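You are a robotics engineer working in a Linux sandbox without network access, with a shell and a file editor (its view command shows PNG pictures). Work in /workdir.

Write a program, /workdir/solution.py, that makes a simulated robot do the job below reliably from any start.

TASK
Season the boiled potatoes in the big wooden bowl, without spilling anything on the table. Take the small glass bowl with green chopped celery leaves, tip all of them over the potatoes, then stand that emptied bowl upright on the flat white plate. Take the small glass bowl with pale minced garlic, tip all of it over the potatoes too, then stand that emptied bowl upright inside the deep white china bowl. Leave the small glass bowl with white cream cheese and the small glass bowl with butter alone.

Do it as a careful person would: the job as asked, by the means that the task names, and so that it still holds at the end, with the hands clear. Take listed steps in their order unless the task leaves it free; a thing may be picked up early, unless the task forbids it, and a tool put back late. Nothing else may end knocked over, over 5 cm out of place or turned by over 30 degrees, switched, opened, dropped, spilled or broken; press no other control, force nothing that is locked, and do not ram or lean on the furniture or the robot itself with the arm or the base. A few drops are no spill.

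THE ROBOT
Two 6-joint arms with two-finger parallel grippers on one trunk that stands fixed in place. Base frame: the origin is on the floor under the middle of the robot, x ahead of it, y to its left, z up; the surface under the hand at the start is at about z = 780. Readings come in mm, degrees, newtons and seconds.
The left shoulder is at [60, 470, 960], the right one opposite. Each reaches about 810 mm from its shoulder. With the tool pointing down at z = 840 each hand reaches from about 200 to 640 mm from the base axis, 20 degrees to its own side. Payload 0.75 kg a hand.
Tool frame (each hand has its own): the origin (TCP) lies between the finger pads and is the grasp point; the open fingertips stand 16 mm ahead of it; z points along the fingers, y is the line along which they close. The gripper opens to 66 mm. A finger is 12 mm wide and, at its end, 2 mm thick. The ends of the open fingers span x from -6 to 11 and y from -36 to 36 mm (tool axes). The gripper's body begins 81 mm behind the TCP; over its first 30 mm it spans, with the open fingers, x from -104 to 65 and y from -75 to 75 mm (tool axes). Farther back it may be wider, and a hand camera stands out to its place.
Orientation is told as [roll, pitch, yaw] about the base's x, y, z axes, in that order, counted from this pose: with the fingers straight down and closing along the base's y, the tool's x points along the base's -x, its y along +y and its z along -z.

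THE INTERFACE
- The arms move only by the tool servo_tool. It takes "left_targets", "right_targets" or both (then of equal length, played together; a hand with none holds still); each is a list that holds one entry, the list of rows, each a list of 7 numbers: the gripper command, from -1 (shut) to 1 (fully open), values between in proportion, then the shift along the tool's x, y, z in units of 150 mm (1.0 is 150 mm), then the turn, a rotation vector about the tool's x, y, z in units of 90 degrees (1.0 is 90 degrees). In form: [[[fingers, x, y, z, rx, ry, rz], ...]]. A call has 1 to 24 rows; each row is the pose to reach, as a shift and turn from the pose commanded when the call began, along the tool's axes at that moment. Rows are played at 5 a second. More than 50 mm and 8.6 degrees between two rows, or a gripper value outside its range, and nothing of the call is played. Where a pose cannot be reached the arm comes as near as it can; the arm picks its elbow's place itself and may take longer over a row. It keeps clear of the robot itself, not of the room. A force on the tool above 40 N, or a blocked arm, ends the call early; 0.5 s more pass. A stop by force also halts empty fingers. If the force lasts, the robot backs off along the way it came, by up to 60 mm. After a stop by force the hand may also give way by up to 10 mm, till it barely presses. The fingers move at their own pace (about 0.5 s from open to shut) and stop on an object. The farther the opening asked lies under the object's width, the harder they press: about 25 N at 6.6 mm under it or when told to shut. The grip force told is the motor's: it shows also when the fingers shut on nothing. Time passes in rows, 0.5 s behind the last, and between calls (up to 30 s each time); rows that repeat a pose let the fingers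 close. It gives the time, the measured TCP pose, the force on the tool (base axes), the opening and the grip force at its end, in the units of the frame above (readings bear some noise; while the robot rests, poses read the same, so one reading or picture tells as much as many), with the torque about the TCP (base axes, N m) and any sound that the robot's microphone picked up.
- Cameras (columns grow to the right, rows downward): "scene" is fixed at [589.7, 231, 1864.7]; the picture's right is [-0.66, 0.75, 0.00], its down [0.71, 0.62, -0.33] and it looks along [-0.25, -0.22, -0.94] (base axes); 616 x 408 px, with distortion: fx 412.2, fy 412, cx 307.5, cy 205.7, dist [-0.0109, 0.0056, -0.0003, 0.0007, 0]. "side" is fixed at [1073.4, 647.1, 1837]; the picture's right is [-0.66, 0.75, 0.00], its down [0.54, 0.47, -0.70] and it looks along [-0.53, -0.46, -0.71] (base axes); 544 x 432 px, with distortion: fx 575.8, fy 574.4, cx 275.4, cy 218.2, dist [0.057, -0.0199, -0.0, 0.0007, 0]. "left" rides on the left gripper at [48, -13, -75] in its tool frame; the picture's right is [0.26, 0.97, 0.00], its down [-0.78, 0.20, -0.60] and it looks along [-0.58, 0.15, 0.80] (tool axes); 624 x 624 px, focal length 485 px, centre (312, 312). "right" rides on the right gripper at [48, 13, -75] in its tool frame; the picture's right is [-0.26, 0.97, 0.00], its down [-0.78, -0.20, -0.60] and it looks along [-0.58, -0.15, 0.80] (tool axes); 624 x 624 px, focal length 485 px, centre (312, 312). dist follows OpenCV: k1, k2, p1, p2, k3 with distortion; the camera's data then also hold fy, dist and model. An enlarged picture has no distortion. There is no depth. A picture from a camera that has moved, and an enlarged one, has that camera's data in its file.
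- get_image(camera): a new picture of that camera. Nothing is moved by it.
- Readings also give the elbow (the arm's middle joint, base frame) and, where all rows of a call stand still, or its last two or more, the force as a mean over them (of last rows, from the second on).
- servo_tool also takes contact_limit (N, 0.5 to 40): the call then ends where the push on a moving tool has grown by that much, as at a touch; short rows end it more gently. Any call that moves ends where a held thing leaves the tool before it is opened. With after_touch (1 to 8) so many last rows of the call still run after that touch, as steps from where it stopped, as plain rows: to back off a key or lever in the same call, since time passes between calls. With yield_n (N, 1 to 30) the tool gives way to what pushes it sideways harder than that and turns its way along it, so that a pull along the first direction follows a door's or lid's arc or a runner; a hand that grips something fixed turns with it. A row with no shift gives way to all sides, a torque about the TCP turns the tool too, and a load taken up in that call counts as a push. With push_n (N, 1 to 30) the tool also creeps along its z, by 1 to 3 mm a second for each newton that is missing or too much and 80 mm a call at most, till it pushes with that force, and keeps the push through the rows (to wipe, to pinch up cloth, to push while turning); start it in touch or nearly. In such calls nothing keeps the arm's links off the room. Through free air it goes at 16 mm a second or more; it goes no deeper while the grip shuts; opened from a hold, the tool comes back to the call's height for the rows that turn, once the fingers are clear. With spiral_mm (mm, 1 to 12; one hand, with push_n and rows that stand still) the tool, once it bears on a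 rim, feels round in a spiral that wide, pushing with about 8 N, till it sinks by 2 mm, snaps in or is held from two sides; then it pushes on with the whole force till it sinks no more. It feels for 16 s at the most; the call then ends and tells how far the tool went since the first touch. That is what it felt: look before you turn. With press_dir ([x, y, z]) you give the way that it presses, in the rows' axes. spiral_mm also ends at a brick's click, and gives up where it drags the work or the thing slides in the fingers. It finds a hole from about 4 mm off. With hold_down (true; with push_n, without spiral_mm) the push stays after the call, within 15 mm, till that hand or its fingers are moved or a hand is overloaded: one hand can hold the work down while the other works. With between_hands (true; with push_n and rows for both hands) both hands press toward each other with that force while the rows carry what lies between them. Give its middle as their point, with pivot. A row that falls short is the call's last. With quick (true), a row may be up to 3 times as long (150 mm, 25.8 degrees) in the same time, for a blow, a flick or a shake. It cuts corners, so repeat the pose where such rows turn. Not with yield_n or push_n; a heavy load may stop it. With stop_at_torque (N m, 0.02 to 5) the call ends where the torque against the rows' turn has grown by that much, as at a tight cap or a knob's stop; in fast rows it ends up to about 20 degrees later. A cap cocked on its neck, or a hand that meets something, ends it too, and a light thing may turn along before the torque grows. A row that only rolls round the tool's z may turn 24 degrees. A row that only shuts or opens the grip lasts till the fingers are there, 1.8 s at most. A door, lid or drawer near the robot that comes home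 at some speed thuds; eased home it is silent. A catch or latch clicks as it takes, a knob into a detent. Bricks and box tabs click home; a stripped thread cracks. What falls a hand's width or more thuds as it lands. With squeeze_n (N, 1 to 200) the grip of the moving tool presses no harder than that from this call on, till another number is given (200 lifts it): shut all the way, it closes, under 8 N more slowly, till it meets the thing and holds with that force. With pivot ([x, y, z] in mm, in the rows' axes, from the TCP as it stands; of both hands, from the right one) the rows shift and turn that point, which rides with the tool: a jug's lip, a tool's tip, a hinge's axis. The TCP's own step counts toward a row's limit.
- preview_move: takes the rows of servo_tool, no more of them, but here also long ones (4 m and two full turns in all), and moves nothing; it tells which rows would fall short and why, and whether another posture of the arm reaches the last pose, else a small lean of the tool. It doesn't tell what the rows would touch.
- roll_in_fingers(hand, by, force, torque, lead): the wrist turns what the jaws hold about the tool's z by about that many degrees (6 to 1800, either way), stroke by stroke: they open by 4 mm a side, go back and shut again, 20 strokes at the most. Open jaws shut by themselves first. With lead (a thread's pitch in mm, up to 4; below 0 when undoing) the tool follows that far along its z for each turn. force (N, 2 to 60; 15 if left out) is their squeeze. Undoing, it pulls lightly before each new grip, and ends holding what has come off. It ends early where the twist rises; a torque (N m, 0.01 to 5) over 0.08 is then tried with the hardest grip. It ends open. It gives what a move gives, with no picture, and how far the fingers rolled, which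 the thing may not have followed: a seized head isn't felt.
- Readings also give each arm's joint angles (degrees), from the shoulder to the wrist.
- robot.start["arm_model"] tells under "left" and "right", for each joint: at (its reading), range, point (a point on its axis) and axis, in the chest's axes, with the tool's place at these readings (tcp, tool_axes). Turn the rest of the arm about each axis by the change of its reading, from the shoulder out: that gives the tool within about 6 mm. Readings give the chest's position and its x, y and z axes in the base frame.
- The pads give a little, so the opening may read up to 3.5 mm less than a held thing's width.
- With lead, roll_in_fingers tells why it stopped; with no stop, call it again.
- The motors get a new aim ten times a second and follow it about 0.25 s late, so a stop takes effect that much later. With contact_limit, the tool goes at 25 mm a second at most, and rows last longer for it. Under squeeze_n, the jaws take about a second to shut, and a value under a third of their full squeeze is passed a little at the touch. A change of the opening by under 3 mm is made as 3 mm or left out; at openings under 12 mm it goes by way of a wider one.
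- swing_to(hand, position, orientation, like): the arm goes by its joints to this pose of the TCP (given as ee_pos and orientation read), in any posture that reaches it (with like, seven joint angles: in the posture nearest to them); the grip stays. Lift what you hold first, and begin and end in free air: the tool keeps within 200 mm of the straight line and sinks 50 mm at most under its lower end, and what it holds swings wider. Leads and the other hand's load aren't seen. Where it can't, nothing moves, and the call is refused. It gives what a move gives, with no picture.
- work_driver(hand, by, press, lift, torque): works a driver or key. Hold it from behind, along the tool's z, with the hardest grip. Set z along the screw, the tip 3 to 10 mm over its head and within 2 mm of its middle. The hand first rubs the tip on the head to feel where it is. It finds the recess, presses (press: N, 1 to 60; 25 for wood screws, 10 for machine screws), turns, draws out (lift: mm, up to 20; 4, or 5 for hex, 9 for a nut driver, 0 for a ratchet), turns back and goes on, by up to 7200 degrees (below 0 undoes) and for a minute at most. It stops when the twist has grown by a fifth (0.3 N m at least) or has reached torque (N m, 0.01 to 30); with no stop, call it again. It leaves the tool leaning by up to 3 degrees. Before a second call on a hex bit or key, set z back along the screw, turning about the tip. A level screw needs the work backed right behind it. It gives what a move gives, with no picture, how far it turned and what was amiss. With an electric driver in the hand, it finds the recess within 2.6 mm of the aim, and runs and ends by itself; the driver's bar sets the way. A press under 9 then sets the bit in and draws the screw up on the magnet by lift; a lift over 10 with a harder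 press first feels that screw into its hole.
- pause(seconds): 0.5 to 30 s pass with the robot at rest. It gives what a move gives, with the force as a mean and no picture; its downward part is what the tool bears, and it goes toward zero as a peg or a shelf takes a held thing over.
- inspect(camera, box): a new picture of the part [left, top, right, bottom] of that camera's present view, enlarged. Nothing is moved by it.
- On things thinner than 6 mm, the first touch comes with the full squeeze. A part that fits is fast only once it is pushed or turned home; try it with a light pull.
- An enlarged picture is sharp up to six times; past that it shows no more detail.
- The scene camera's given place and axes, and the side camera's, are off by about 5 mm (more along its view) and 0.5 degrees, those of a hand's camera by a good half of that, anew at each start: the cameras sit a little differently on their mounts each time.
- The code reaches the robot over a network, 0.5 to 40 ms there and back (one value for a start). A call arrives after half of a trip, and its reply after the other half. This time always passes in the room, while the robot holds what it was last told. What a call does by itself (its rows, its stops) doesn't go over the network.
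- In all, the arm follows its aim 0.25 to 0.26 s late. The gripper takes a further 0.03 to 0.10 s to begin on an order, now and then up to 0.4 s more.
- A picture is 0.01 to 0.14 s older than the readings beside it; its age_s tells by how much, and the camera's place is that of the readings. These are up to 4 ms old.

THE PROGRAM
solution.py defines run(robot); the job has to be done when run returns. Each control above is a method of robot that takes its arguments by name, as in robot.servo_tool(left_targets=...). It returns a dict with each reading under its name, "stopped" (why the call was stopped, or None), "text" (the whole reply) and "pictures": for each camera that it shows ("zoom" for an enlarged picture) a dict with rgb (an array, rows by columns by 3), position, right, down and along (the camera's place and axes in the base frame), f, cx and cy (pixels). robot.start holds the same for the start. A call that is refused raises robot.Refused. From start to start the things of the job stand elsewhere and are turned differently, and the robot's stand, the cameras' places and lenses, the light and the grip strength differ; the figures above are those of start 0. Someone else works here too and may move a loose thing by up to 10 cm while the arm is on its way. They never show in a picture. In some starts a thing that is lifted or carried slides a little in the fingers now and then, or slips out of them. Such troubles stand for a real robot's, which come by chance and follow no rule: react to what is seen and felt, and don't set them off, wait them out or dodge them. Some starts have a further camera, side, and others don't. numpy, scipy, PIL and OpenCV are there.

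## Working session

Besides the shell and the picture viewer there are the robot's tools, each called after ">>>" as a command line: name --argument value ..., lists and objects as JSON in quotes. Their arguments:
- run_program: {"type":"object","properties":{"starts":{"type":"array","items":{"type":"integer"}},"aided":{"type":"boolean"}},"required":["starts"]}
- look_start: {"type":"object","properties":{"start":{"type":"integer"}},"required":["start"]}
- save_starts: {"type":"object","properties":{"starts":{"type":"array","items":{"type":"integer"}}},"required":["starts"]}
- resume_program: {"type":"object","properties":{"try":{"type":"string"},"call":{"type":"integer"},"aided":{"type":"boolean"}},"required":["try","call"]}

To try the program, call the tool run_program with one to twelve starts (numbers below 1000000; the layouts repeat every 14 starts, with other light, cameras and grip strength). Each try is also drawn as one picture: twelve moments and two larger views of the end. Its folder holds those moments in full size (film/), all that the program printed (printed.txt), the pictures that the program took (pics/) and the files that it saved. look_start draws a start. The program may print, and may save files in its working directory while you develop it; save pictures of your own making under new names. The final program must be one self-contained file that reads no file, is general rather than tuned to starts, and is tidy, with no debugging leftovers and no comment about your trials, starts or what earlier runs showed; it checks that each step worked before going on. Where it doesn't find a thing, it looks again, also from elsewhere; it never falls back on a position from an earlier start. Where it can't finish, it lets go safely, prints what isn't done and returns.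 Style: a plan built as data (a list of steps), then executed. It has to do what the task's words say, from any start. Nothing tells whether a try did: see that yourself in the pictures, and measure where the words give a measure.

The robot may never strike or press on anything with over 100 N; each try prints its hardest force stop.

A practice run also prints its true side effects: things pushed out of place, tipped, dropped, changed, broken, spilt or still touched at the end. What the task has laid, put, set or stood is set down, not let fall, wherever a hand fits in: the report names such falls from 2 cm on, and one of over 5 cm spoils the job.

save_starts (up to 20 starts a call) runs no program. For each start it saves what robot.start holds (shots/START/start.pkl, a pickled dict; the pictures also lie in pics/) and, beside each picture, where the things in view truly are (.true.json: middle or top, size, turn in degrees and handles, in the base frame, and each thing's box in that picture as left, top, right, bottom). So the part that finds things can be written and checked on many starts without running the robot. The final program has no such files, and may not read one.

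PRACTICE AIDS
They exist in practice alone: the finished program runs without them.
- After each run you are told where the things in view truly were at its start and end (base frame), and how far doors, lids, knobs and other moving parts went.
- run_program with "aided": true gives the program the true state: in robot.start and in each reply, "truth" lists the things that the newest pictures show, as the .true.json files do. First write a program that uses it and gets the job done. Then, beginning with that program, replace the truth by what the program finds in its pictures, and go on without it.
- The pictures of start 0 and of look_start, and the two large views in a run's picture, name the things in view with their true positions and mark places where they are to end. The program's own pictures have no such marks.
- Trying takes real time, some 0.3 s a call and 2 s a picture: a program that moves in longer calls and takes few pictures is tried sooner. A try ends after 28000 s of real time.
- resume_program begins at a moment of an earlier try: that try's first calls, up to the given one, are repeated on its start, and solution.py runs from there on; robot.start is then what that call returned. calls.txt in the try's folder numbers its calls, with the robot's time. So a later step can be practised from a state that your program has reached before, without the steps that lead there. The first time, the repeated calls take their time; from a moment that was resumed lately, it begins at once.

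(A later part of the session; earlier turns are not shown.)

```bash
cd /workdir; ls; ls dev; cat dev/p1.py
```

```text
dev
mont.py
pics
runs
shots
solution.py
start0
tmp
base.py
collect.py
e1.py
e2.py
k1.py
p1.py
p2.py
t1.py
v1.py
v2.py
v3.py
v4.py
v5.py
v6.py
v7.py
vis.py
"""Season the potatoes from two small glass bowls, and stand each emptied bowl where it belongs.

A glass bowl is wider than the jaws, so it is pinched by its wall and emptied by rolling the wrist.
The fixed cameras tell roughly where things are; the hand's camera guides the last centimetres.
Lengths are in mm, angles in degrees, places in the base frame.
"""
from dataclasses import dataclass

import cv2
import numpy as np
from scipy.optimize import least_squares
from scipy.signal import fftconvolve
from scipy.spatial.transform import Rotation


# ---------------------------------------------------------------- the things and the plan

TABLE = 780.0


@dataclass(frozen=True)
class Vessel:
    """A round vessel, known by the size of its rim and by what shows inside it."""
    name: str
    radius: float
    height: float
    inside: str
    floor: float = 0.0

    @property
    def rim_z(self):
        return TABLE + self.height


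CELERY = Vessel("celery bowl", 43.5, 41.0, "green")
GARLIC = Vessel("garlic bowl", 43.5, 41.0, "pale grains")
WOOD = Vessel("wooden bowl", 147.0, 84.0, "brown")
PLATE = Vessel("white plate", 99.0, 19.0, "white", floor=6.0)
CHINA = Vessel("china bowl", 74.0, 67.0, "white", floor=8.0)
GLASS_RADIUS, GLASS_HEIGHT = CELERY.radius, CELERY.height
GLASS_FOOT = 25.0       # radius of a glass bowl's foot
GLASS_FLARE = 15.0      # lean of its wall
FILL_Z = TABLE + 20.0   # level of what it holds


@dataclass(frozen=True)
class Step:
    action: str
    glass: Vessel
    target: Vessel
    words: str


PLAN = [
    Step("take", CELERY, PLATE, "take the celery bowl"),
    Step("tip", CELERY, WOOD, "tip the celery over the potatoes"),
    Step("stand", CELERY, PLATE, "stand the celery bowl on the plate"),
    Step("take", GARLIC, CHINA, "take the garlic bowl"),
    Step("tip", GARLIC, WOOD, "tip the garlic over the potatoes"),
    Step("stand", GARLIC, CHINA, "stand the garlic bowl in the china bowl"),
]


class Setback(Exception):
    """A step did not work out, and may be tried again."""


# ---------------------------------------------------------------- geometry

UP = np.array([0.0, 0.0, 1.0])
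FLAT = np.array([1.0, 1.0, 0.0])
TOOL_DOWN = np.diag([-1.0, 1.0, -1.0])


def unit(v):
    return np.asarray(v, float) / np.linalg.norm(v)


def turn(vector):
    return Rotation.from_rotvec(np.asarray(vector, float), degrees=True).as_matrix()


def turn_vector(matrix):
    return Rotation.from_matrix(matrix).as_rotvec(degrees=True)


def heading(angle):
    return np.array([np.cos(np.radians(angle)), np.sin(np.radians(angle)), 0.0])


def bearing(v):
    return np.degrees(np.arctan2(v[1], v[0]))


def angle_between(a, b):
    return np.degrees(np.arccos(np.clip(unit(a) @ unit(b), -1, 1)))


def apart(a, b):
    """Distance of two places as seen from above."""
    return np.linalg.norm((np.asarray(a) - b)[..., :2], axis=-1)


def at_height(place, z):
    return np.array([place[0], place[1], z])


def plane_axes(normal):
    first = unit(np.cross([0.0, 1.0, 0.0] if abs(normal[1]) < 0.9 else [1.0, 0.0, 0.0], normal))
    return first, np.cross(normal, first)


def spokes(normal, count):
    first, second = plane_axes(normal)
    angles = np.linspace(0, 2 * np.pi, count, endpoint=False)
    return np.outer(np.cos(angles), first) + np.outer(np.sin(angles), second)


def subdivide(start, poses, stride, twist):
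    """Poses (place, axes) that lead from start through the given ones in small steps."""
    steps = []
    for (p0, r0), (p1, r1) in zip([start] + poses, poses):
        w = turn_vector(r0.T @ r1)
        n = max(1, int(np.ceil(max(np.linalg.norm(p1 - p0) / stride, np.linalg.norm(w) / twist))))
        steps += [(p0 + (p1 - p0) * k / n, r0 @ turn(w * k / n)) for k in range(1, n + 1)]
    return steps


# ---------------------------------------------------------------- reading pictures

class View:
    """A picture and the camera that took it; shift corrects the camera's place, in its own axes."""

    def __init__(self, picture, shift=(0.0, 0.0, 0.0), white=None):
        self.rgb = np.asarray(picture["rgb"], np.float32)
        self.axes = np.array([picture["right"], picture["down"], picture["along"]], float)
        self.place = np.asarray(picture["position"], float) + np.asarray(shift) @ self.axes
        self.focal = np.array([picture["f"], picture.get("fy", picture["f"])], float)
        self.centre = np.array([picture["cx"], picture["cy"]], float)
        self.dist = np.asarray(picture.get("dist", np.zeros(5)), float)
        self.size = np.array(self.rgb.shape[1::-1])
        self.white = self.colour_cast() if white is None else white
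        self.masked = np.zeros(self.rgb.shape[:2], np.uint8)

    def colour_cast(self):
        pixels = self.rgb.reshape(-1, 3)[::3] + 1
        top = pixels.max(1)
        greys = pixels[(pixels.min(1) > 0.72 * top) & (top > 50) & (top < 250)]
        if len(greys) < 100:
            return np.ones(3, np.float32)
        greys = greys[greys.mean(1) >= np.median(greys.mean(1))]
        return np.median(greys / greys.mean(1, keepdims=True), 0)

    def project(self, points):
        seen = (np.asarray(points, float) - self.place) @ self.axes.T
        depth = np.maximum(seen[..., 2], 1e-3)
        x, y = np.clip(seen[..., 0] / depth, -3, 3), np.clip(seen[..., 1] / depth, -3, 3)
        k1, k2, p1, p2, k3 = self.dist
        r2 = np.minimum(x * x + y * y, 1.5)
        gain = 1 + r2 * (k1 + r2 * (k2 + r2 * k3))
        u = x * gain + 2 * p1 * x * y + p2 * (r2 + 2 * x * x)
        v = y * gain + 2 * p2 * x * y + p1 * (r2 + 2 * y * y)
        return np.stack([u, v], -1) * self.focal + self.centre - 0.5

    def pixel_size(self, place):
        return np.linalg.norm(place - self.place) / self.focal[0]

    def mask_disc(self, centre, normal, radius):
        outline = self.project(centre + radius * spokes(normal, 60))
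        cv2.fillPoly(self.masked, [np.rint(outline).astype(np.int32)], 1)

    def sample(self, points, blur=0.0):
        """The colours at a grid of places, and which of these places are in view."""
        uv = self.project(points).astype(np.float32)
        image = cv2.GaussianBlur(self.rgb, (0, 0), blur) if blur > 0.3 else self.rgb
        colours = cv2.remap(image, uv[..., 0], uv[..., 1], cv2.INTER_LINEAR, borderMode=cv2.BORDER_REPLICATE)
        free = cv2.remap(self.masked, uv[..., 0], uv[..., 1], cv2.INTER_NEAREST) == 0
        return colours, free & ((uv >= 1) & (uv <= self.size - 2)).all(-1)

    def plan(self, centre, half, step, normal=UP):
        """A square of the plane through centre, as seen square on: places, colours, in view."""
        first, second = plane_axes(normal)
        ticks = np.arange(-half, half + step / 2, step)
        grid = centre + ticks[None, :, None] * first + ticks[:, None, None] * second
        return (grid, *self.sample(grid, 0.4 * step / self.pixel_size(centre)))


def colour_mask(kind, image, white):
    """Where a plan shows that kind of stuff; pale grains show at a step of 1 mm."""
    image = (image + 4) / white
    level = np.log(image.mean(-1))
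    tint = np.log(cv2.GaussianBlur(image, (0, 0), 1.5))
    yellow, red = (tint[..., 0] + tint[..., 1]) / 2 - tint[..., 2], tint[..., 0] - tint[..., 1]
    grain = cv2.GaussianBlur(np.abs(level - cv2.GaussianBlur(level, (0, 0), 1.6)), (0, 0), 1.5)
    return {
        "green": (yellow > 0.35) & (red < 0.03),
        "pale grains": (yellow > 0.06) & (yellow < 0.28) & (np.abs(red) < 0.08) & (grain > 0.03) & (level > np.log(70)),
        "brown": (yellow > 0.35) & (red > 0.25),
        "white": (np.abs(yellow) < 0.2) & (np.abs(red) < 0.12) & (level > np.log(55)),
        "milk": (np.abs(yellow) < 0.12) & (grain < 0.015) & (level > np.log(130)),
        "purple": (yellow < -0.12) & (red > 0.06) & (level > np.log(45)),
    }[kind]


def share_within(mask, outer, inner=0.0):
    """For each pixel, the share of the mask in a ring about it."""
    ticks = np.arange(-int(outer), int(outer) + 1)
    distance = np.hypot(*np.meshgrid(ticks, ticks))
    kernel = ((distance <= outer) & (distance >= inner)).astype(float)
    return fftconvolve(mask.astype(float), kernel / kernel.sum(), mode="same")


def edge_field(image, valid, floor=0.08):
    """Edges as complex numbers: twice their direction, and a strength that levels off at 1."""
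    level = np.sqrt(cv2.GaussianBlur(image, (0, 0), 0.8) + 10)
    slope = (cv2.Sobel(level, cv2.CV_32F, 1, 0) + 1j * cv2.Sobel(level, cv2.CV_32F, 0, 1)) / 8
    field = (slope ** 2).mean(-1) / ((np.abs(slope) ** 2).mean(-1) + floor ** 2)
    return field * cv2.erode(valid.astype(np.uint8), np.ones((5, 5), np.uint8))


def ring_scores(field, radius, width):
    """For each pixel, the share of a circle about it along which edges run."""
    reach = int(radius + 3 * width + 1)
    ticks = np.arange(-reach, reach + 1)
    offset = ticks[None, :] + 1j * ticks[:, None]
    weight = np.exp(-0.5 * ((np.abs(offset) - radius) / width) ** 2)
    kernel = weight * np.exp(-2j * np.angle(offset)) / weight.sum()
    return fftconvolve(field, kernel.astype(np.complex64), mode="same").real


def peak(scores, grid):
    at = np.unravel_index(scores.argmax(), scores.shape)
    return float(scores[at]), grid[at]


def match_vessel(view, vessel, guess, reach, step=2.0, shown=0.3):
    """Score and middle of the best rim of a large vessel within reach of guess."""
    grid, image, valid = view.plan(guess, reach + vessel.radius + 10, step)
    radius = vessel.radius / step
    scores = ring_scores(edge_field(image, valid), radius, 0.9)
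    inside = share_within(colour_mask(vessel.inside, image, view.white) & valid, 0.95 * radius, 0.7 * radius)
    return peak(scores * np.clip(inside / shown, 0, 1) * (apart(grid, guess) <= reach), grid)


def match_filling(view, glass, guess, reach, wood):
    """Share and middle of the patch outside the wooden bowl that looks most like that bowl's filling."""
    grid, image, valid = view.plan(at_height(guess, FILL_Z), reach + 25, 1.0)
    share = share_within(colour_mask(glass.inside, image, view.white) & valid, 22)
    return peak(share * (apart(grid, guess) <= reach) * (apart(grid, wood) > WOOD.radius), grid)


def match_ring(view, guess, reach):
    """Score and middle of the best ring of a glass bowl's size, in a picture from afar."""
    grid, image, valid = view.plan(guess, reach + GLASS_RADIUS + 8, 1.0)
    scores = ring_scores(edge_field(image, valid), GLASS_RADIUS - 1, 1.0)
    return peak(scores * (apart(grid, guess) <= reach), grid)


def match_glass(view, guess, normal, reach, spread):
    """Score and middle of a glass rim in a close picture; its apparent size gives its distance."""
    step = 0.6
    grid, image, valid = view.plan(guess, reach + GLASS_RADIUS * (1 + spread) + 8, step, normal)
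    field = edge_field(image, valid)
    near = np.linalg.norm(grid - guess, axis=-1) <= reach
    radii = np.arange(1 - spread, 1 + spread + 0.06, 0.018) * GLASS_RADIUS
    rings = [ring_scores(field, r / step - 1.2, 1.3) for r in radii]
    best = (0.0, guess)
    for radius, ring, beyond in zip(radii, rings, rings[3:]):
        score, centre = peak((ring - 0.6 * np.maximum(beyond, 0)) * near, grid)
        if score > best[0]:
            best = (score, view.place + (centre - view.place) * GLASS_RADIUS / radius)
    return best


def trace_rim(view, centre, normal, window):
    """Points of the outermost clear edge near a glass rim, on up to 120 spokes."""
    rays = spokes(normal, 600)
    pixel = view.pixel_size(centre)
    radii = GLASS_RADIUS + np.arange(-window - 2 * pixel, window + 2 * pixel, pixel / 2)
    strip, valid = view.sample(centre + radii[:, None, None] * rays)
    level = cv2.GaussianBlur(np.sqrt(strip + 10), (0, 0), sigmaX=2.0, sigmaY=1.4)
    across, along = (np.sqrt((np.gradient(level, axis=axis) ** 2).mean(-1)) for axis in (0, 1))
    along *= (pixel / 2) / (2 * np.pi * GLASS_RADIUS / len(rays))
    points = []
    for k in range(0, len(rays), 5):
        g = across[:, k]
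        edges = [i for i in range(3, len(g) - 3)
                 if g[i - 1] <= g[i] > g[i + 1] and g[i] > max(0.03, 0.35 * g.max(), 2 * along[i, k])]
        if edges and valid[:, k].all():
            points.append(centre + radii[edges[-1]] * rays[k])
    return np.array(points).reshape(-1, 3)


def fit_glass(view, centre, normal):
    """Refine a glass rim: the share of it that was traced, its middle and its axis."""
    first, second = plane_axes(normal)
    slack = np.array([30.0, 30.0, 30.0, 5.0, 5.0])

    def circle(x):
        return centre + x[0] * first + x[1] * second + x[2] * normal, turn(x[3] * first + x[4] * second) @ normal

    def misses(x, rays):
        c, n = circle(x)
        hits = view.place + rays * (((c - view.place) @ n) / (rays @ n))[:, None]
        return np.linalg.norm(hits - c, axis=1) - GLASS_RADIUS

    def residuals(x, rays, scale):
        miss = misses(x, rays) / scale
        return np.concatenate([np.sign(miss) * np.sqrt(np.log1p(miss ** 2)), x / slack])

    x = np.zeros(5)
    for window in (3.0, 2.0, 1.2):
        rays = trace_rim(view, *circle(x), window) - view.place
        if len(rays) < 12:
            return 0.0, centre, normal
        x = least_squares(residuals, x, args=(rays, 0.2 * window)).x
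    return (np.sum(np.abs(misses(x, rays)) < 0.42) / 120, *circle(x))


# Outline edges near the tip of one open finger, in tool axes; the other finger mirrors them.
FINGER_EDGES = np.array([[[-2.9, 33.0, 16.0], [6.7, 33.0, 16.0]],
                         [[-2.9, 33.0, 16.0], [-14.4, 33.0, -35.0]],
                         [[6.7, 34.6, 16.0], [12.3, 50.7, -15.0]]])


def match_fingers(picture, place, axes):
    """Score and shift of a hand's camera on its mount, from where it shows the open fingers."""
    view = View(picture)
    edges = np.concatenate([FINGER_EDGES, FINGER_EDGES * [1, -1, 1]])
    t = np.linspace(0.06, 0.94, 24)[:, None]
    seen = (place + (edges[:, None, 0] * (1 - t) + edges[:, None, 1] * t) @ axes.T - view.place) @ view.axes.T

    def pixels(shifts):
        d = seen - shifts[..., None, None, :]
        return d[..., :2] / d[..., 2:] * view.focal + view.centre - 0.5

    runs = np.diff(pixels(np.zeros(3))[:, [0, -1]], axis=1)[:, 0]
    field = edge_field(view.rgb, view.masked == 0, 0.15)
    aligned = [(-field * np.exp(-2j * np.arctan2(run[1], run[0]))).real for run in runs]
    score, shift = 0.0, np.zeros(3)
    for blur, ticks in ((2.5, np.linspace(-11, 11, 31)), (1.0, np.linspace(-1.2, 1.2, 13))):
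        shifts = shift + np.stack(np.meshgrid(ticks, ticks, ticks), -1).reshape(-1, 3)
        uv = np.clip(np.rint(pixels(shifts)).astype(int), 0, view.size - 1)
        scores = [cv2.GaussianBlur(m, (0, 0), blur)[uv[:, k, :, 1], uv[:, k, :, 0]].mean(-1) for k, m in enumerate(aligned)]
        score, shift = peak(np.mean(scores, 0), shifts)
    return score, shift
```

```bash
cd /workdir; cat dev/p2.py
```

```text
# ---------------------------------------------------------------- the arms

JAW_SPAN = 66.0
PARKED = np.array([-30.0, 5.0, 75.0, 0.0, 100.0, 60.0])
SAG = 20.0  # how far a rising hand stays under its command


class Linkage:
    """Kinematics of one arm: turntable, shoulder, elbow and a spherical wrist."""

    def __init__(self, model, chest, sense):
        points = np.array(model["point"]) + chest
        self.sense = sense
        self.shoulder = points[1]
        self.upper = np.linalg.norm(points[3] - points[1])
        self.fore = np.linalg.norm(points[5] - points[3])
        self.hand = np.linalg.norm(np.array(model["tcp"]) + chest - points[5])
        self.crank = angle_between(points[3] - points[1], UP) * np.sign(model["at"][1] + 11) - model["at"][1]
        self.limits = np.delete(np.array(model["range"]), 2, 0)

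    @staticmethod
    def forearm_axes(azimuth, rise):
        ahead = heading(azimuth) * np.cos(np.radians(rise)) + UP * np.sin(np.radians(rise))
        left = heading(azimuth + 90)
        return np.stack([np.cross(left, ahead), left, ahead], 1)

    def pose(self, q):
        azimuth, lean = self.sense * q[0], np.radians(q[1] + self.crank)
        elbow = self.shoulder + self.upper * (heading(azimuth) * np.sin(lean) + UP * np.cos(lean))
        forearm = self.forearm_axes(azimuth, 90 - q[1] - q[2])
        wrist = Rotation.from_euler("ZYZ", [self.sense * q[3], q[4], self.sense * q[5]], degrees=True)
        axes = forearm @ wrist.as_matrix()
        return elbow + self.fore * forearm[:, 2] + self.hand * axes[:, 2], axes

    def wrist(self, place, axes):
        """The wrist's place relative to the shoulder."""
        return place - self.hand * axes[:, 2] - self.shoulder

    def joints(self, place, axes):
        """Joint angles with the elbow up and the wrist bent forward; None beyond reach."""
        wrist = self.wrist(place, axes)
        out, span = np.hypot(*wrist[:2]), np.linalg.norm(wrist)
        if not 60 < span < self.upper + self.fore - 2:
            return None
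        lean = np.arctan2(out, wrist[2]) - np.arccos((self.upper ** 2 + span ** 2 - self.fore ** 2) / (2 * self.upper * span))
        rise = np.degrees(np.arctan2(wrist[2] - self.upper * np.cos(lean), out - self.upper * np.sin(lean)))
        m = self.forearm_axes(bearing(wrist), rise).T @ axes
        shoulder = np.degrees(lean) - self.crank
        return np.array([self.sense * bearing(wrist), shoulder, 90 - shoulder - rise, self.sense * bearing(m[:, 2]),
                         angle_between(m[:, 2], UP), self.sense * bearing([-m[2, 0], m[2, 1]])])

    def margin(self, poses):
        """Degrees that a run of close poses keeps from limits and singular postures; below 0 it fails."""
        q = [self.joints(*pose) for pose in poses]
        if any(row is None for row in q):
            return -1.0
        q = np.array(q)
        if np.abs(np.diff(q, axis=0)).max(initial=0) > 45:
            return -1.0
        return min((q - self.limits[:, 0]).min() - 6, (self.limits[:, 1] - q).min() - 6, q[:, 4].min() - 12, q[:, 2].min() - 12)


class Arm:
    """One arm with its hand and camera. It keeps both the pose it read last and the pose it was told."""

    def __init__(self, robot, side):
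        self.robot, self.side = robot, side
        self.sense = 1 if side == "right" else -1
        self.linkage = Linkage(robot.start["arm_model"][side], np.array(robot.start["chest position"]), self.sense)
        self.read(robot.start)
        self.told = self.pose
        self.gap = JAW_SPAN
        self.mount_score, self.mount_shift = 0.0, np.zeros(3)

    def read(self, reply):
        self.place = np.array(reply[self.side + "_ee_pos"], float)
        self.axes = Rotation.from_euler("xyz", reply[self.side + "_orientation"], degrees=True).as_matrix() @ TOOL_DOWN
        self.joints = np.delete(np.array(reply[self.side + "_joint angles"], float), 2)
        self.force = np.array(reply[self.side + "_wrist_force"], float)
        self.opening = reply[self.side + "_opening"]

    @property
    def pose(self):
        return self.place, self.axes

    def play(self, poses):
        """Play the poses, one a row."""
        for first in range(0, len(poses), 24):
            part = poses[first:first + 24]
            place, axes = self.told
            rows = [[2 * self.gap / JAW_SPAN - 1, *((p - place) @ axes / 150).tolist(), *(turn_vector(axes.T @ r) / 90).tolist()]
                    for p, r in part]
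            reply = self.robot.servo_tool(**{self.side + "_targets": [rows]})
            self.read(reply)
            self.told = self.pose if reply["stopped"] else part[-1]
            if reply["stopped"]:
                raise Setback(f"the {self.side} arm was stopped: {reply['stopped']}")

    def follow(self, poses, stride=25.0, twist=7.0):
        self.play(subdivide(self.told, poses, stride, twist))

    def shift(self, offset, stride=25.0):
        self.follow([(self.told[0] + offset, self.told[1])], stride)

    def steer(self, place, axes, stride=12.0):
        """Bring the pose as read to this one, allowing for how far the arm now trails its command."""
        self.follow([(self.told[0] + place - self.place, axes @ self.axes.T @ self.told[1])], stride)

    def swing(self, joints):
        """Go by the joints to a posture, in an arch over the table."""
        shares = np.linspace(0, 1, int(np.abs(joints - self.joints).max() / 2) + 2)[1:]
        arch = np.array([0, -min(10.0, np.abs(joints - self.joints).max() / 6), 0, 0, 0, 0])
        fine = [self.linkage.pose(self.joints + s * (joints - self.joints) + np.sin(np.pi * s) * arch) for s in shares]
        poses = [self.told]
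        for pose, following in zip(fine, fine[1:] + [None]):
            if following is None or len(subdivide(poses[-1], [following], 40.0, 8.0)) > 1:
                poses.append(pose)
        self.follow(poses[1:], 40.0, 8.0)

    def rest(self, rows):
        self.play([self.told] * rows)

    def set_jaws(self, gap):
        self.gap = gap
        self.rest(4)

    def calibrate(self, picture):
        """Learn how the camera sits on its mount, if this picture shows the open fingers better than any before."""
        score, shift = match_fingers(picture, *self.pose)
        if score > max(self.mount_score, 0.3):
            self.mount_score, self.mount_shift = score, shift

    def look(self):
        picture = self.robot.get_image(camera=self.side)["pictures"][self.side]
        if self.mount_score < 0.5 and self.opening > JAW_SPAN - 1:
            self.calibrate(picture)
        return View(picture, self.mount_shift)


# ---------------------------------------------------------------- planning the poses

# Corner points of the hand behind the fingers, in tool axes: finger roots, rail, both camera housings, wrist.
HAND_BODY = np.array([[x, y * sense, z] for sense in (1, -1) for x, y, z in (
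    (-20, 40, -65), (35, 40, -65), (-22, 75, -81), (25, 75, -81), (-22, 75, -111), (25, 75, -111), (-22, 38, -81),
    (65, 25, -75), (65, 25, -111), (-63, 22, -105), (-104, 22, -93), (-113, 22, -116), (-85, 22, -135),
    (-35, 35, -150), (35, 35, -150), (-35, 35, -200), (35, 35, -200))], float)
STAND_FRONT, STAND_TOP = 175.0, 840.0  # the shelf that bears the arms
GRIP_DEPTH = 9.0                       # of the grasp point under the rim
HOVER, NEAR = 105.0, 45.0              # heights over the grasp from which the hand looks
CARRY_Z = TABLE + 160.0                # of a glass rim on its way
LIP_Z = TABLE + 105.0                  # of a glass bowl's lowest point over the potatoes


def clearance(points, obstacles):
    """Least distance of points from the table, the stand and upright cylinders (x, y, radius, top)."""
    room = min(points[:, 2].min() - TABLE,
               np.hypot(np.maximum(points[:, 0] - STAND_FRONT, 0), np.maximum(points[:, 2] - STAND_TOP, 0)).min())
    for x, y, radius, top in obstacles:
        beside, above = apart(points, np.array([x, y, 0.0])) - radius, points[:, 2] - top
        outside = np.hypot(np.maximum(beside, 0), np.maximum(above, 0))
        room = min(room, np.where(outside > 0, outside, np.maximum(beside, above)).min())
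    return room


def hand_clearance(poses, obstacles):
    return clearance(np.concatenate([place + HAND_BODY @ axes.T for place, axes in poses]), obstacles)


@dataclass
class Grip:
    """How a glass bowl sits in a hand: its rim's middle and axis in tool axes, and the tool's axes
    that keep it level with the fingers pointing along the base's x."""
    centre: np.ndarray
    axis: np.ndarray
    level: np.ndarray

    @classmethod
    def pinch(cls, sense, slant):
        """A pinch of the wall on the arm's own side, with slanted fingers and the camera on top."""
        flare, slant = np.radians([GLASS_FLARE, slant])
        ahead, outward = heading(0), heading(-90 * sense)
        down_wall = -UP * np.cos(flare) - outward * np.sin(flare)
        z = down_wall * np.cos(slant) + ahead * np.sin(slant)
        x = ahead * np.cos(slant) - down_wall * np.sin(slant)
        axes = np.stack([x, np.cross(z, x), z], 1)
        return cls(-(outward * (GLASS_RADIUS - 2.5) + down_wall * GRIP_DEPTH) @ axes, UP @ axes, axes)

    def as_seen(self, centre, axis):
        tilted = self.level @ axis
        normal = np.cross(tilted, UP)
        return Grip(centre, axis, turn(normal / max(np.linalg.norm(normal), 1e-9) * angle_between(tilted, UP)) @ self.level)

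    def upright(self, rim, azimuth):
        axes = turn(UP * azimuth) @ self.level
        return rim - axes @ self.centre, axes

    def rim(self, place, axes):
        return place + axes @ self.centre

    def azimuth(self, axes):
        return bearing((axes @ self.level.T)[:, 0])

    def way_out(self, axes):
        """The direction up the bowl's wall, along which open fingers come and go."""
        across = axes[:, 1]
        return unit(UP - (UP @ across) * across)


def choose_azimuth(arm, grip, rim, obstacles, start=None):
    """Merit and direction of the fingers for the best way to have the bowl upright at rim."""
    toward = bearing(rim - arm.linkage.shoulder)
    best = (-np.inf, None)
    for swerve in range(10, 125, 5):
        azimuth = toward + arm.sense * swerve
        low, high = grip.upright(rim, azimuth), grip.upright(rim + HOVER * UP, azimuth)
        way = subdivide(start, [high], 30.0, 8.0) if start else [high]
        margin = arm.linkage.margin(way + subdivide(high, [low], 30.0, 8.0))
        room = hand_clearance([low], obstacles)
        if margin >= 0 and room >= 4:
            merit = min(room, 30) + min(margin, 15) - 0.15 * abs(swerve - 35)
            best = max(best, (merit, azimuth))
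    return best


def pour_poses(arm, grip, aim, azimuth, roll, rise, obstacles):
    """Poses that roll the bowl over with its lip above aim, and how far the stream falls short of aim."""
    poses, shortfall = [], 0.0
    for share in np.linspace(0, 1, 23):
        axes = (turn(heading(azimuth - 90) * rise * share ** 1.3) @ turn(UP * azimuth)
                @ grip.level @ turn(-UP * arm.sense * roll * share))
        axis = axes @ grip.axis
        slope = np.hypot(*axis[:2])
        hang = max(GLASS_RADIUS * slope, GLASS_HEIGHT * axis[2] + (GLASS_FOOT + 6) * slope)
        rim = at_height(aim, LIP_Z + hang + 12 * max(axis[2], 0)) - FLAT * axis * (15 + GLASS_RADIUS * axis[2])
        place = rim - axes @ grip.centre
        for _ in range(3):
            place = place + UP * max(0.0, 25 - hand_clearance([(place, axes)], obstacles))
        wrist = arm.linkage.wrist(place, axes)
        reach = np.sqrt(max((arm.linkage.upper + arm.linkage.fore - 22) ** 2 - wrist[2] ** 2, 0))
        short = max(0.0, np.hypot(*wrist[:2]) - reach)
        poses.append((place - short * unit(FLAT * wrist), axes))
        shortfall = max(shortfall, short - 1.5 * max(0.0, 65 - angle_between(axis, UP)))
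    return poses, shortfall


def choose_pour(arm, grip, aim, obstacles, start):
    """The best run of poses from an upright bowl to one turned over above aim; None if there is none."""
    toward = bearing(aim - arm.linkage.shoulder)
    best = (-np.inf, None)
    for swerve in range(0, 50, 5):
        for roll, rise in ((165, 65), (150, 70), (135, 76)):
            poses, shortfall = pour_poses(arm, grip, aim, toward + arm.sense * swerve, roll, rise, obstacles)
            margin = arm.linkage.margin(subdivide(start, poses[:1], 30.0, 8.0) + poses)
            tilt = angle_between(poses[-1][1] @ grip.axis, UP)
            merit = min(margin, 12) - 0.4 * shortfall + min(tilt, 138)
            if margin >= 0 and shortfall < 70 and tilt > 120 and merit > best[0]:
                best = (merit, poses)
    return best[1]
```

```bash
cd /workdir; cat dev/e2.py; cat dev/t1.py; cat mont.py; cat dev/base.py
```

```text
def run(robot):
    np.set_printoptions(suppress=True,linewidth=200)
    T=robot.start['truth']
    G=sorted([np.array(t['centre']) for t in T if t['name']=='small glass bowl'],key=lambda c:c[1])
    wood=np.array(truth(robot.start,'wooden bowl')[0]['centre'])
    for side,c,psi,sg,goal,zb in (('right',G[0],50,1,'side plate',789),('left',G[-1],-55,-1,'serving dish',791)):
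        h=H(robot,side); c=c+[0,0,21]
        o,Rg=grasp_frame(side,psi); cb=Rg.T@(-o); ab=Rg.T@UP
        q=h.kin.ik(c+o+[0,0,120],Rg,np.array([0,0,0,30,50,100.])); print(q)
        h.joints(q); h.log('hover'); robot.get_image(camera=side)
        h.grip=0.1
        h.go(c+o+[0,0,45],Rg); h.log('near'); h.settle(c+o+[0,0,40],Rg); robot.get_image(camera=side)
        h.settle(c+o,Rg); h.log('at'); robot.get_image(camera=side); zoom(robot,'side',c,40)
        h.fingers(-1,5); h.log('shut'); glass(robot.get_image(camera=side)); zoom(robot,'side',c,40)
        h.go(h.cp+[0,0,120],h.cR); h.log('lift'); glass(robot.get_image(camera=side)); zoom(robot,'side',c+[0,0,130],70)
        for rho,lift,back,z in ((0,0,90,945),(30,5,70,945),(60,15,45,940),(75,20,35,935),(90,25,25,935),(105,30,15,935),(120,35,5,935),(150,50,0,935),(170,60,0,945)):
            R=rot(heading(psi-90)*lift)@Rg@rot([0,0,-sg*rho]); ax=R@ab
            p=np.array([*wood[:2],z])-heading(psi)*back-R@cb
            h.go(p,R); h.log('pour %d'%rho)
            if rho>=60: glass(robot.get_image(camera=side))
            if rho in(90,120,170): zoom(robot,'side',wood+[0,0,100],90)
        P=[]
        for rho,lift,back,z in ((150,50,0,945),(120,35,5,945),(90,25,25,950),(60,15,45,960),(30,5,70,960),(0,0,90,960)):
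            R=rot(heading(psi-90)*lift)@Rg@rot([0,0,-sg*rho])
            P.append((np.array([*wood[:2],z])-heading(psi)*back-R@cb,R))
        h.path(P); h.log('back')
        g=np.array([*truth(robot.start,goal)[0]['centre'][:2],zb+42])
        o2,R2=grasp_frame(side,sg*70)
        h.go(g+o2+[0,0,130],R2); h.log('over'); robot.get_image(camera=side)
        h.go(g+o2+[0,0,60],R2); h.settle(g+o2+[0,0,50],R2); glass(robot.get_image(camera=side))
        h.settle(g+o2+[0,0,15],R2); glass(robot.get_image(camera=side))
        for k in range(7):
            h.go(h.cp-[0,0,4],h.cR,hold=2); h.log('down'); print('      ',h.rep[side+'_wrist_torque'])
        glass(robot.get_image(camera=side)); zoom(robot,'side',g,60)
        h.fingers(-0.3,4); h.log('open'); glass(robot.get_image(camera=side))
        h.go(h.cp+[0,0,130],h.cR); h.log('up'); glass(robot.get_image(camera=side))
    zoom(robot,'scene',wood,80)
import pickle,time,types,json,glob
exec(open('dev/p1.py').read()+open('dev/p2.py').read())
np.set_printoptions(suppress=True,linewidth=200)
for i in range(14):
    s=pickle.load(open(f'shots/{i}/start.pkl','rb')); rb=types.SimpleNamespace(start=s)
    T={}
    for f in glob.glob(f'shots/{i}/pics/*.true.json'):
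        for t in json.load(open(f))['things']: T[(t['name'],tuple(t['centre']))]=t
    get=lambda n:sorted([np.array(c) for (m,c) in T if m==n],key=lambda c:c[1])
    w=get('wooden bowl')[0]; G=get('small glass bowl'); pl=get('side plate')[0]; ch=get('serving dish')[0]
    ob={WOOD:(*w[:2],148,865),PLATE:(*pl[:2],100,800),CHINA:(*ch[:2],75,848),'jug':(w[0]+170,w[1]+150,100,900)}
    for k in np.linspace(0,1,6): ob[k]=(*(w[:2]+(1-k)*np.array([-50,45])+k*np.array([-181,-92])),14,835+k*80)
    o=[]
    for side,g,goal in(('right',G[0],pl),('left',G[-1],ch)):
        a=Arm(rb,side); gr=Grip.pinch(a.sense,35); rim=at_height(g,821); t=time.time()
        m,az=choose_azimuth(a,gr,rim,list(ob.values()))
        st=gr.upright(at_height(rim,CARRY_Z),az)
        P=choose_pour(a,gr,w,list(ob.values()),st)
        m2,az2=choose_azimuth(a,gr,at_height(goal,829),list(ob.values()),P[0])
        q=np.array([a.linkage.joints(*p) for p in P]); r=np.array([gr.rim(*p) for p in P])
        o.append('%s take %.0f m%.0f pour az%.0f tilt%.0f q5min %.0f qend %s z %.0f..%.0f off %.0f,%.0f put %.0f m%.0f %.1fs'%(side[0],az,m,gr.azimuth(P[0][1]),angle_between(P[-1][1]@gr.axis,UP),q[:,4].min(),q[-1,3:].round(),r[:,2].min(),r[:,2].max(),apart(r[0],w),apart(r[11],w),az2,m2,time.time()-t))
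    print(i,'\n  '.join(o))
print(a.linkage.crank)
import pickle,cv2,numpy as np,sys
def mont(ims,cols,w=None):
    h=max(i.shape[0] for i in ims); w=max(i.shape[1] for i in ims)
    rows=(len(ims)+cols-1)//cols
    M=np.zeros((rows*h,cols*w,3),np.uint8)
    for k,i in enumerate(ims):
        r,c=divmod(k,cols); M[r*h:r*h+i.shape[0],c*w:c*w+i.shape[1]]=i
    return M
if __name__=='__main__':
    for name,rng in (('a',range(0,6)),('b',range(6,14))):
        ims=[]
        for i in rng:
            s=pickle.load(open(f'shots/{i}/start.pkl','rb'))
            im=s.get('pictures',s)['scene']['rgb'][:,:,::-1].copy()
            cv2.putText(im,str(i),(5,25),0,0.9,(0,255,255),2)
            ims.append(im)
        cv2.imwrite(f'tmp/scene_{name}.png',mont(ims,3))
import numpy as np, cv2, pickle
from scipy.spatial.transform import Rotation as Rot
R0 = np.diag([-1.0, 1.0, -1.0]); UP=np.array([0,0,1.])
def rot(v): return Rot.from_rotvec(np.radians(np.asarray(v, float))).as_matrix()
def rotvec(R): return np.degrees(Rot.from_matrix(R).as_rotvec())
def from_rpy(o): return Rot.from_euler('xyz', o, degrees=True).as_matrix() @ R0
def to_rpy(R): return Rot.from_matrix(R @ R0).as_euler('xyz', degrees=True)
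def unit(v): v=np.asarray(v,float); return v/np.linalg.norm(v)
def heading(a): a=np.radians(a); return np.array([np.cos(a),np.sin(a),0])
class Kin:
    def __init__(s, start, side):
        m=start['arm_model'][side]; P=np.array(m['point'])+start['chest position']
        s.sg=-1 if side=='left' else 1
        s.S=P[1]; s.L1=np.linalg.norm(P[3]-P[1]); s.L2=np.linalg.norm(P[5]-P[3]); s.L3=np.linalg.norm(np.array(m['tcp'])-m['point'][5])
        s.off=np.degrees(np.arccos((P[3]-P[1])[2]/s.L1))-m['at'][1]
        s.rng=np.delete(np.array(m['range']),2,0)
    def frame(s,a,e):
        f=heading(a)*np.cos(np.radians(e))+UP*np.sin(np.radians(e)); l=heading(a+90)
        return np.stack([-np.cross(f,l),l,f],1)
    def fk(s,q):
        a=s.sg*q[0]; u=np.radians(q[1]+s.off)
        E=s.S+s.L1*(heading(a)*np.sin(u)+UP*np.cos(u)); F=s.frame(a,90-q[1]-q[2])
        R=F@Rot.from_euler('ZYZ',[s.sg*q[3],q[4],s.sg*q[5]],degrees=True).as_matrix()
        return E+s.L2*F[:,2]+s.L3*R[:,2],R
    def ik(s,p,R,like):
        W=p-s.L3*R[:,2]-s.S; a=np.degrees(np.arctan2(W[1],W[0])); r=np.hypot(W[0],W[1]); d=np.linalg.norm(W)
        if d>s.L1+s.L2-2: return None
        u=np.arctan2(r,W[2])-np.arccos((s.L1**2+d*d-s.L2**2)/(2*s.L1*d))
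        e=np.degrees(np.arctan2(W[2]-s.L1*np.cos(u),r-s.L1*np.sin(u))); q1=np.degrees(u)-s.off
        A,B,C=Rot.from_matrix(s.frame(a,e).T@R).as_euler('ZYZ',degrees=True)
        best=None
        for w in ([A,B,C],[A+180,-B,C+180]):
            w=np.array([s.sg*w[0],w[1],s.sg*w[2]]); w=like[3:]+(w-like[3:]+180)%360-180
            if best is None or abs(w-like[3:]).sum()<abs(best-like[3:]).sum(): best=w
        return np.array([s.sg*a,q1,90-q1-e,*best])
class H:
    def __init__(s, robot, side):
        s.r, s.side, s.grip = robot, side, 1.0
        s.kin=Kin(robot.start,side) if 'arm_model' in robot.start else None
        s.take(robot.start); s.cp,s.cR=s.p,s.R
    def take(s, rep):
        s.rep = rep
        s.p = np.array(rep[s.side+'_ee_pos'], float); s.R = from_rpy(rep[s.side+'_orientation'])
        s.q = np.delete(np.array(rep[s.side+'_joint angles']),2); s.f=np.array(rep[s.side+'_wrist_force'])
        s.open = rep[s.side+'_opening']
        return rep
    def log(s, tag):
        print(tag, s.side[0], 't=%.1f'%s.rep['clock'], s.p, 'lag',(s.p-s.cp).round(1), rotvec(s.R@s.cR.T).round(1), 'q', s.q.round(), 'F', s.f, 'open', s.open, s.rep[s.side+'_grasp_force'], s.rep.get('stopped') or '')
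    def path(s, poses, step=30, turn=7.5, hold=0, **kw):
        pts=[]; p0,Ra=s.cp,s.cR
        for p,R in poses:
            p=np.asarray(p,float); w=rotvec(Ra.T@R)
            n=max(1,int(np.ceil(max(np.linalg.norm(p-p0)/step,np.linalg.norm(w)/turn))))
            pts+= [(p0+(p-p0)*k/n, Ra@rot(w*k/n)) for k in range(1,n+1)]
            p0,Ra=p,R
        pts+=[pts[-1]]*hold
        for i in range(0,len(pts),24):
            ch=pts[i:i+24]
            rows=[[s.grip,*(s.cR.T@(p-s.cp)/150),*(rotvec(s.cR.T@R)/90)] for p,R in ch]
            rep=s.take(s.r.servo_tool(**{s.side+'_targets':[[[float(v) for v in r] for r in rows]]},**kw))
            s.cp,s.cR=ch[-1]
            if rep['stopped']:
                print('STOP',rep['stopped']); s.cp,s.cR=s.p,s.R; break
        return rep
    def go(s,p,R,**kw): return s.path([(p,R)],**kw)
    def settle(s,p,R,tol=1.5,n=4,**kw):
        s.go(s.cp+p-s.p, R@s.R.T@s.cR,**kw)
        for i in range(n):
            if np.linalg.norm(p-s.p)<tol: break
            s.go(s.cp+p-s.p, R@s.R.T@s.cR,**kw); s.log('  settle')
    def joints(s,q):
        n=int(abs(q-s.q).max()/3)+1
        P=[s.kin.fk(s.q+(q-s.q)*k/n) for k in range(1,n+1)]
        out=[];last=(s.cp,s.cR)
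        for a,b in zip(P,P[1:]+[None]):
            if b is None or np.linalg.norm(b[0]-last[0])>40 or np.linalg.norm(rotvec(b[1]@last[1].T))>8: out.append(a); last=a
        return s.path(out,step=45,turn=8.3)
    def fingers(s,g,n=3,**kw):
        s.grip=g
        return s.take(s.r.servo_tool(**{s.side+'_targets':[[[g,0,0,0,0,0,0]]*n]},**kw))
def tool(az,tilt,roll=0):
    return rot([0,0,az])@rot([0,-tilt,0])@R0@rot([0,0,roll])
def grasp_frame(side,psi,beta=35,alpha=15,depth=6):
    t=heading(psi); u=heading(psi+(90 if side=='left' else -90)); a,b=np.radians([alpha,beta])
    d=-UP*np.cos(a)-u*np.sin(a); z=d*np.cos(b)+t*np.sin(b); x=t*np.cos(b)-d*np.sin(b)
    return u*(41-depth*np.tan(a))-UP*depth, np.stack([x,np.cross(z,x),z],1)
def truth(rep,name):
    return [t for t in rep['truth'] if t['name']==name]
def proj(pic,P):
    d=np.atleast_2d(P)-pic['position']
    x,y,z=d@pic['right'],d@pic['down'],d@pic['along']
    return np.stack([pic['cx']+pic['f']*x/z,pic['cy']+pic.get('fy',pic['f'])*y/z],-1)
CAMS={}
def zoom(robot,cam,P,half):
    if cam not in CAMS: CAMS[cam]=robot.start['pictures'].get(cam) if robot.start.get('pictures') and cam in robot.start['pictures'] else robot.get_image(camera=cam)['pictures'][cam]
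    pic=CAMS[cam]; u,v=proj(pic,P)[0]; h,w=pic['rgb'].shape[:2]
    u=np.clip(u,half,w-half); v=np.clip(v,half,h-half)
    return robot.inspect(camera=cam,box=[int(u-half),int(v-half),int(u+half),int(v+half)])
def glass(rep):
    for t in rep['truth']:
        if t['name']=='small glass bowl': print('    glass',t['centre'],t['tilt'],t['foot_top_z'])
```

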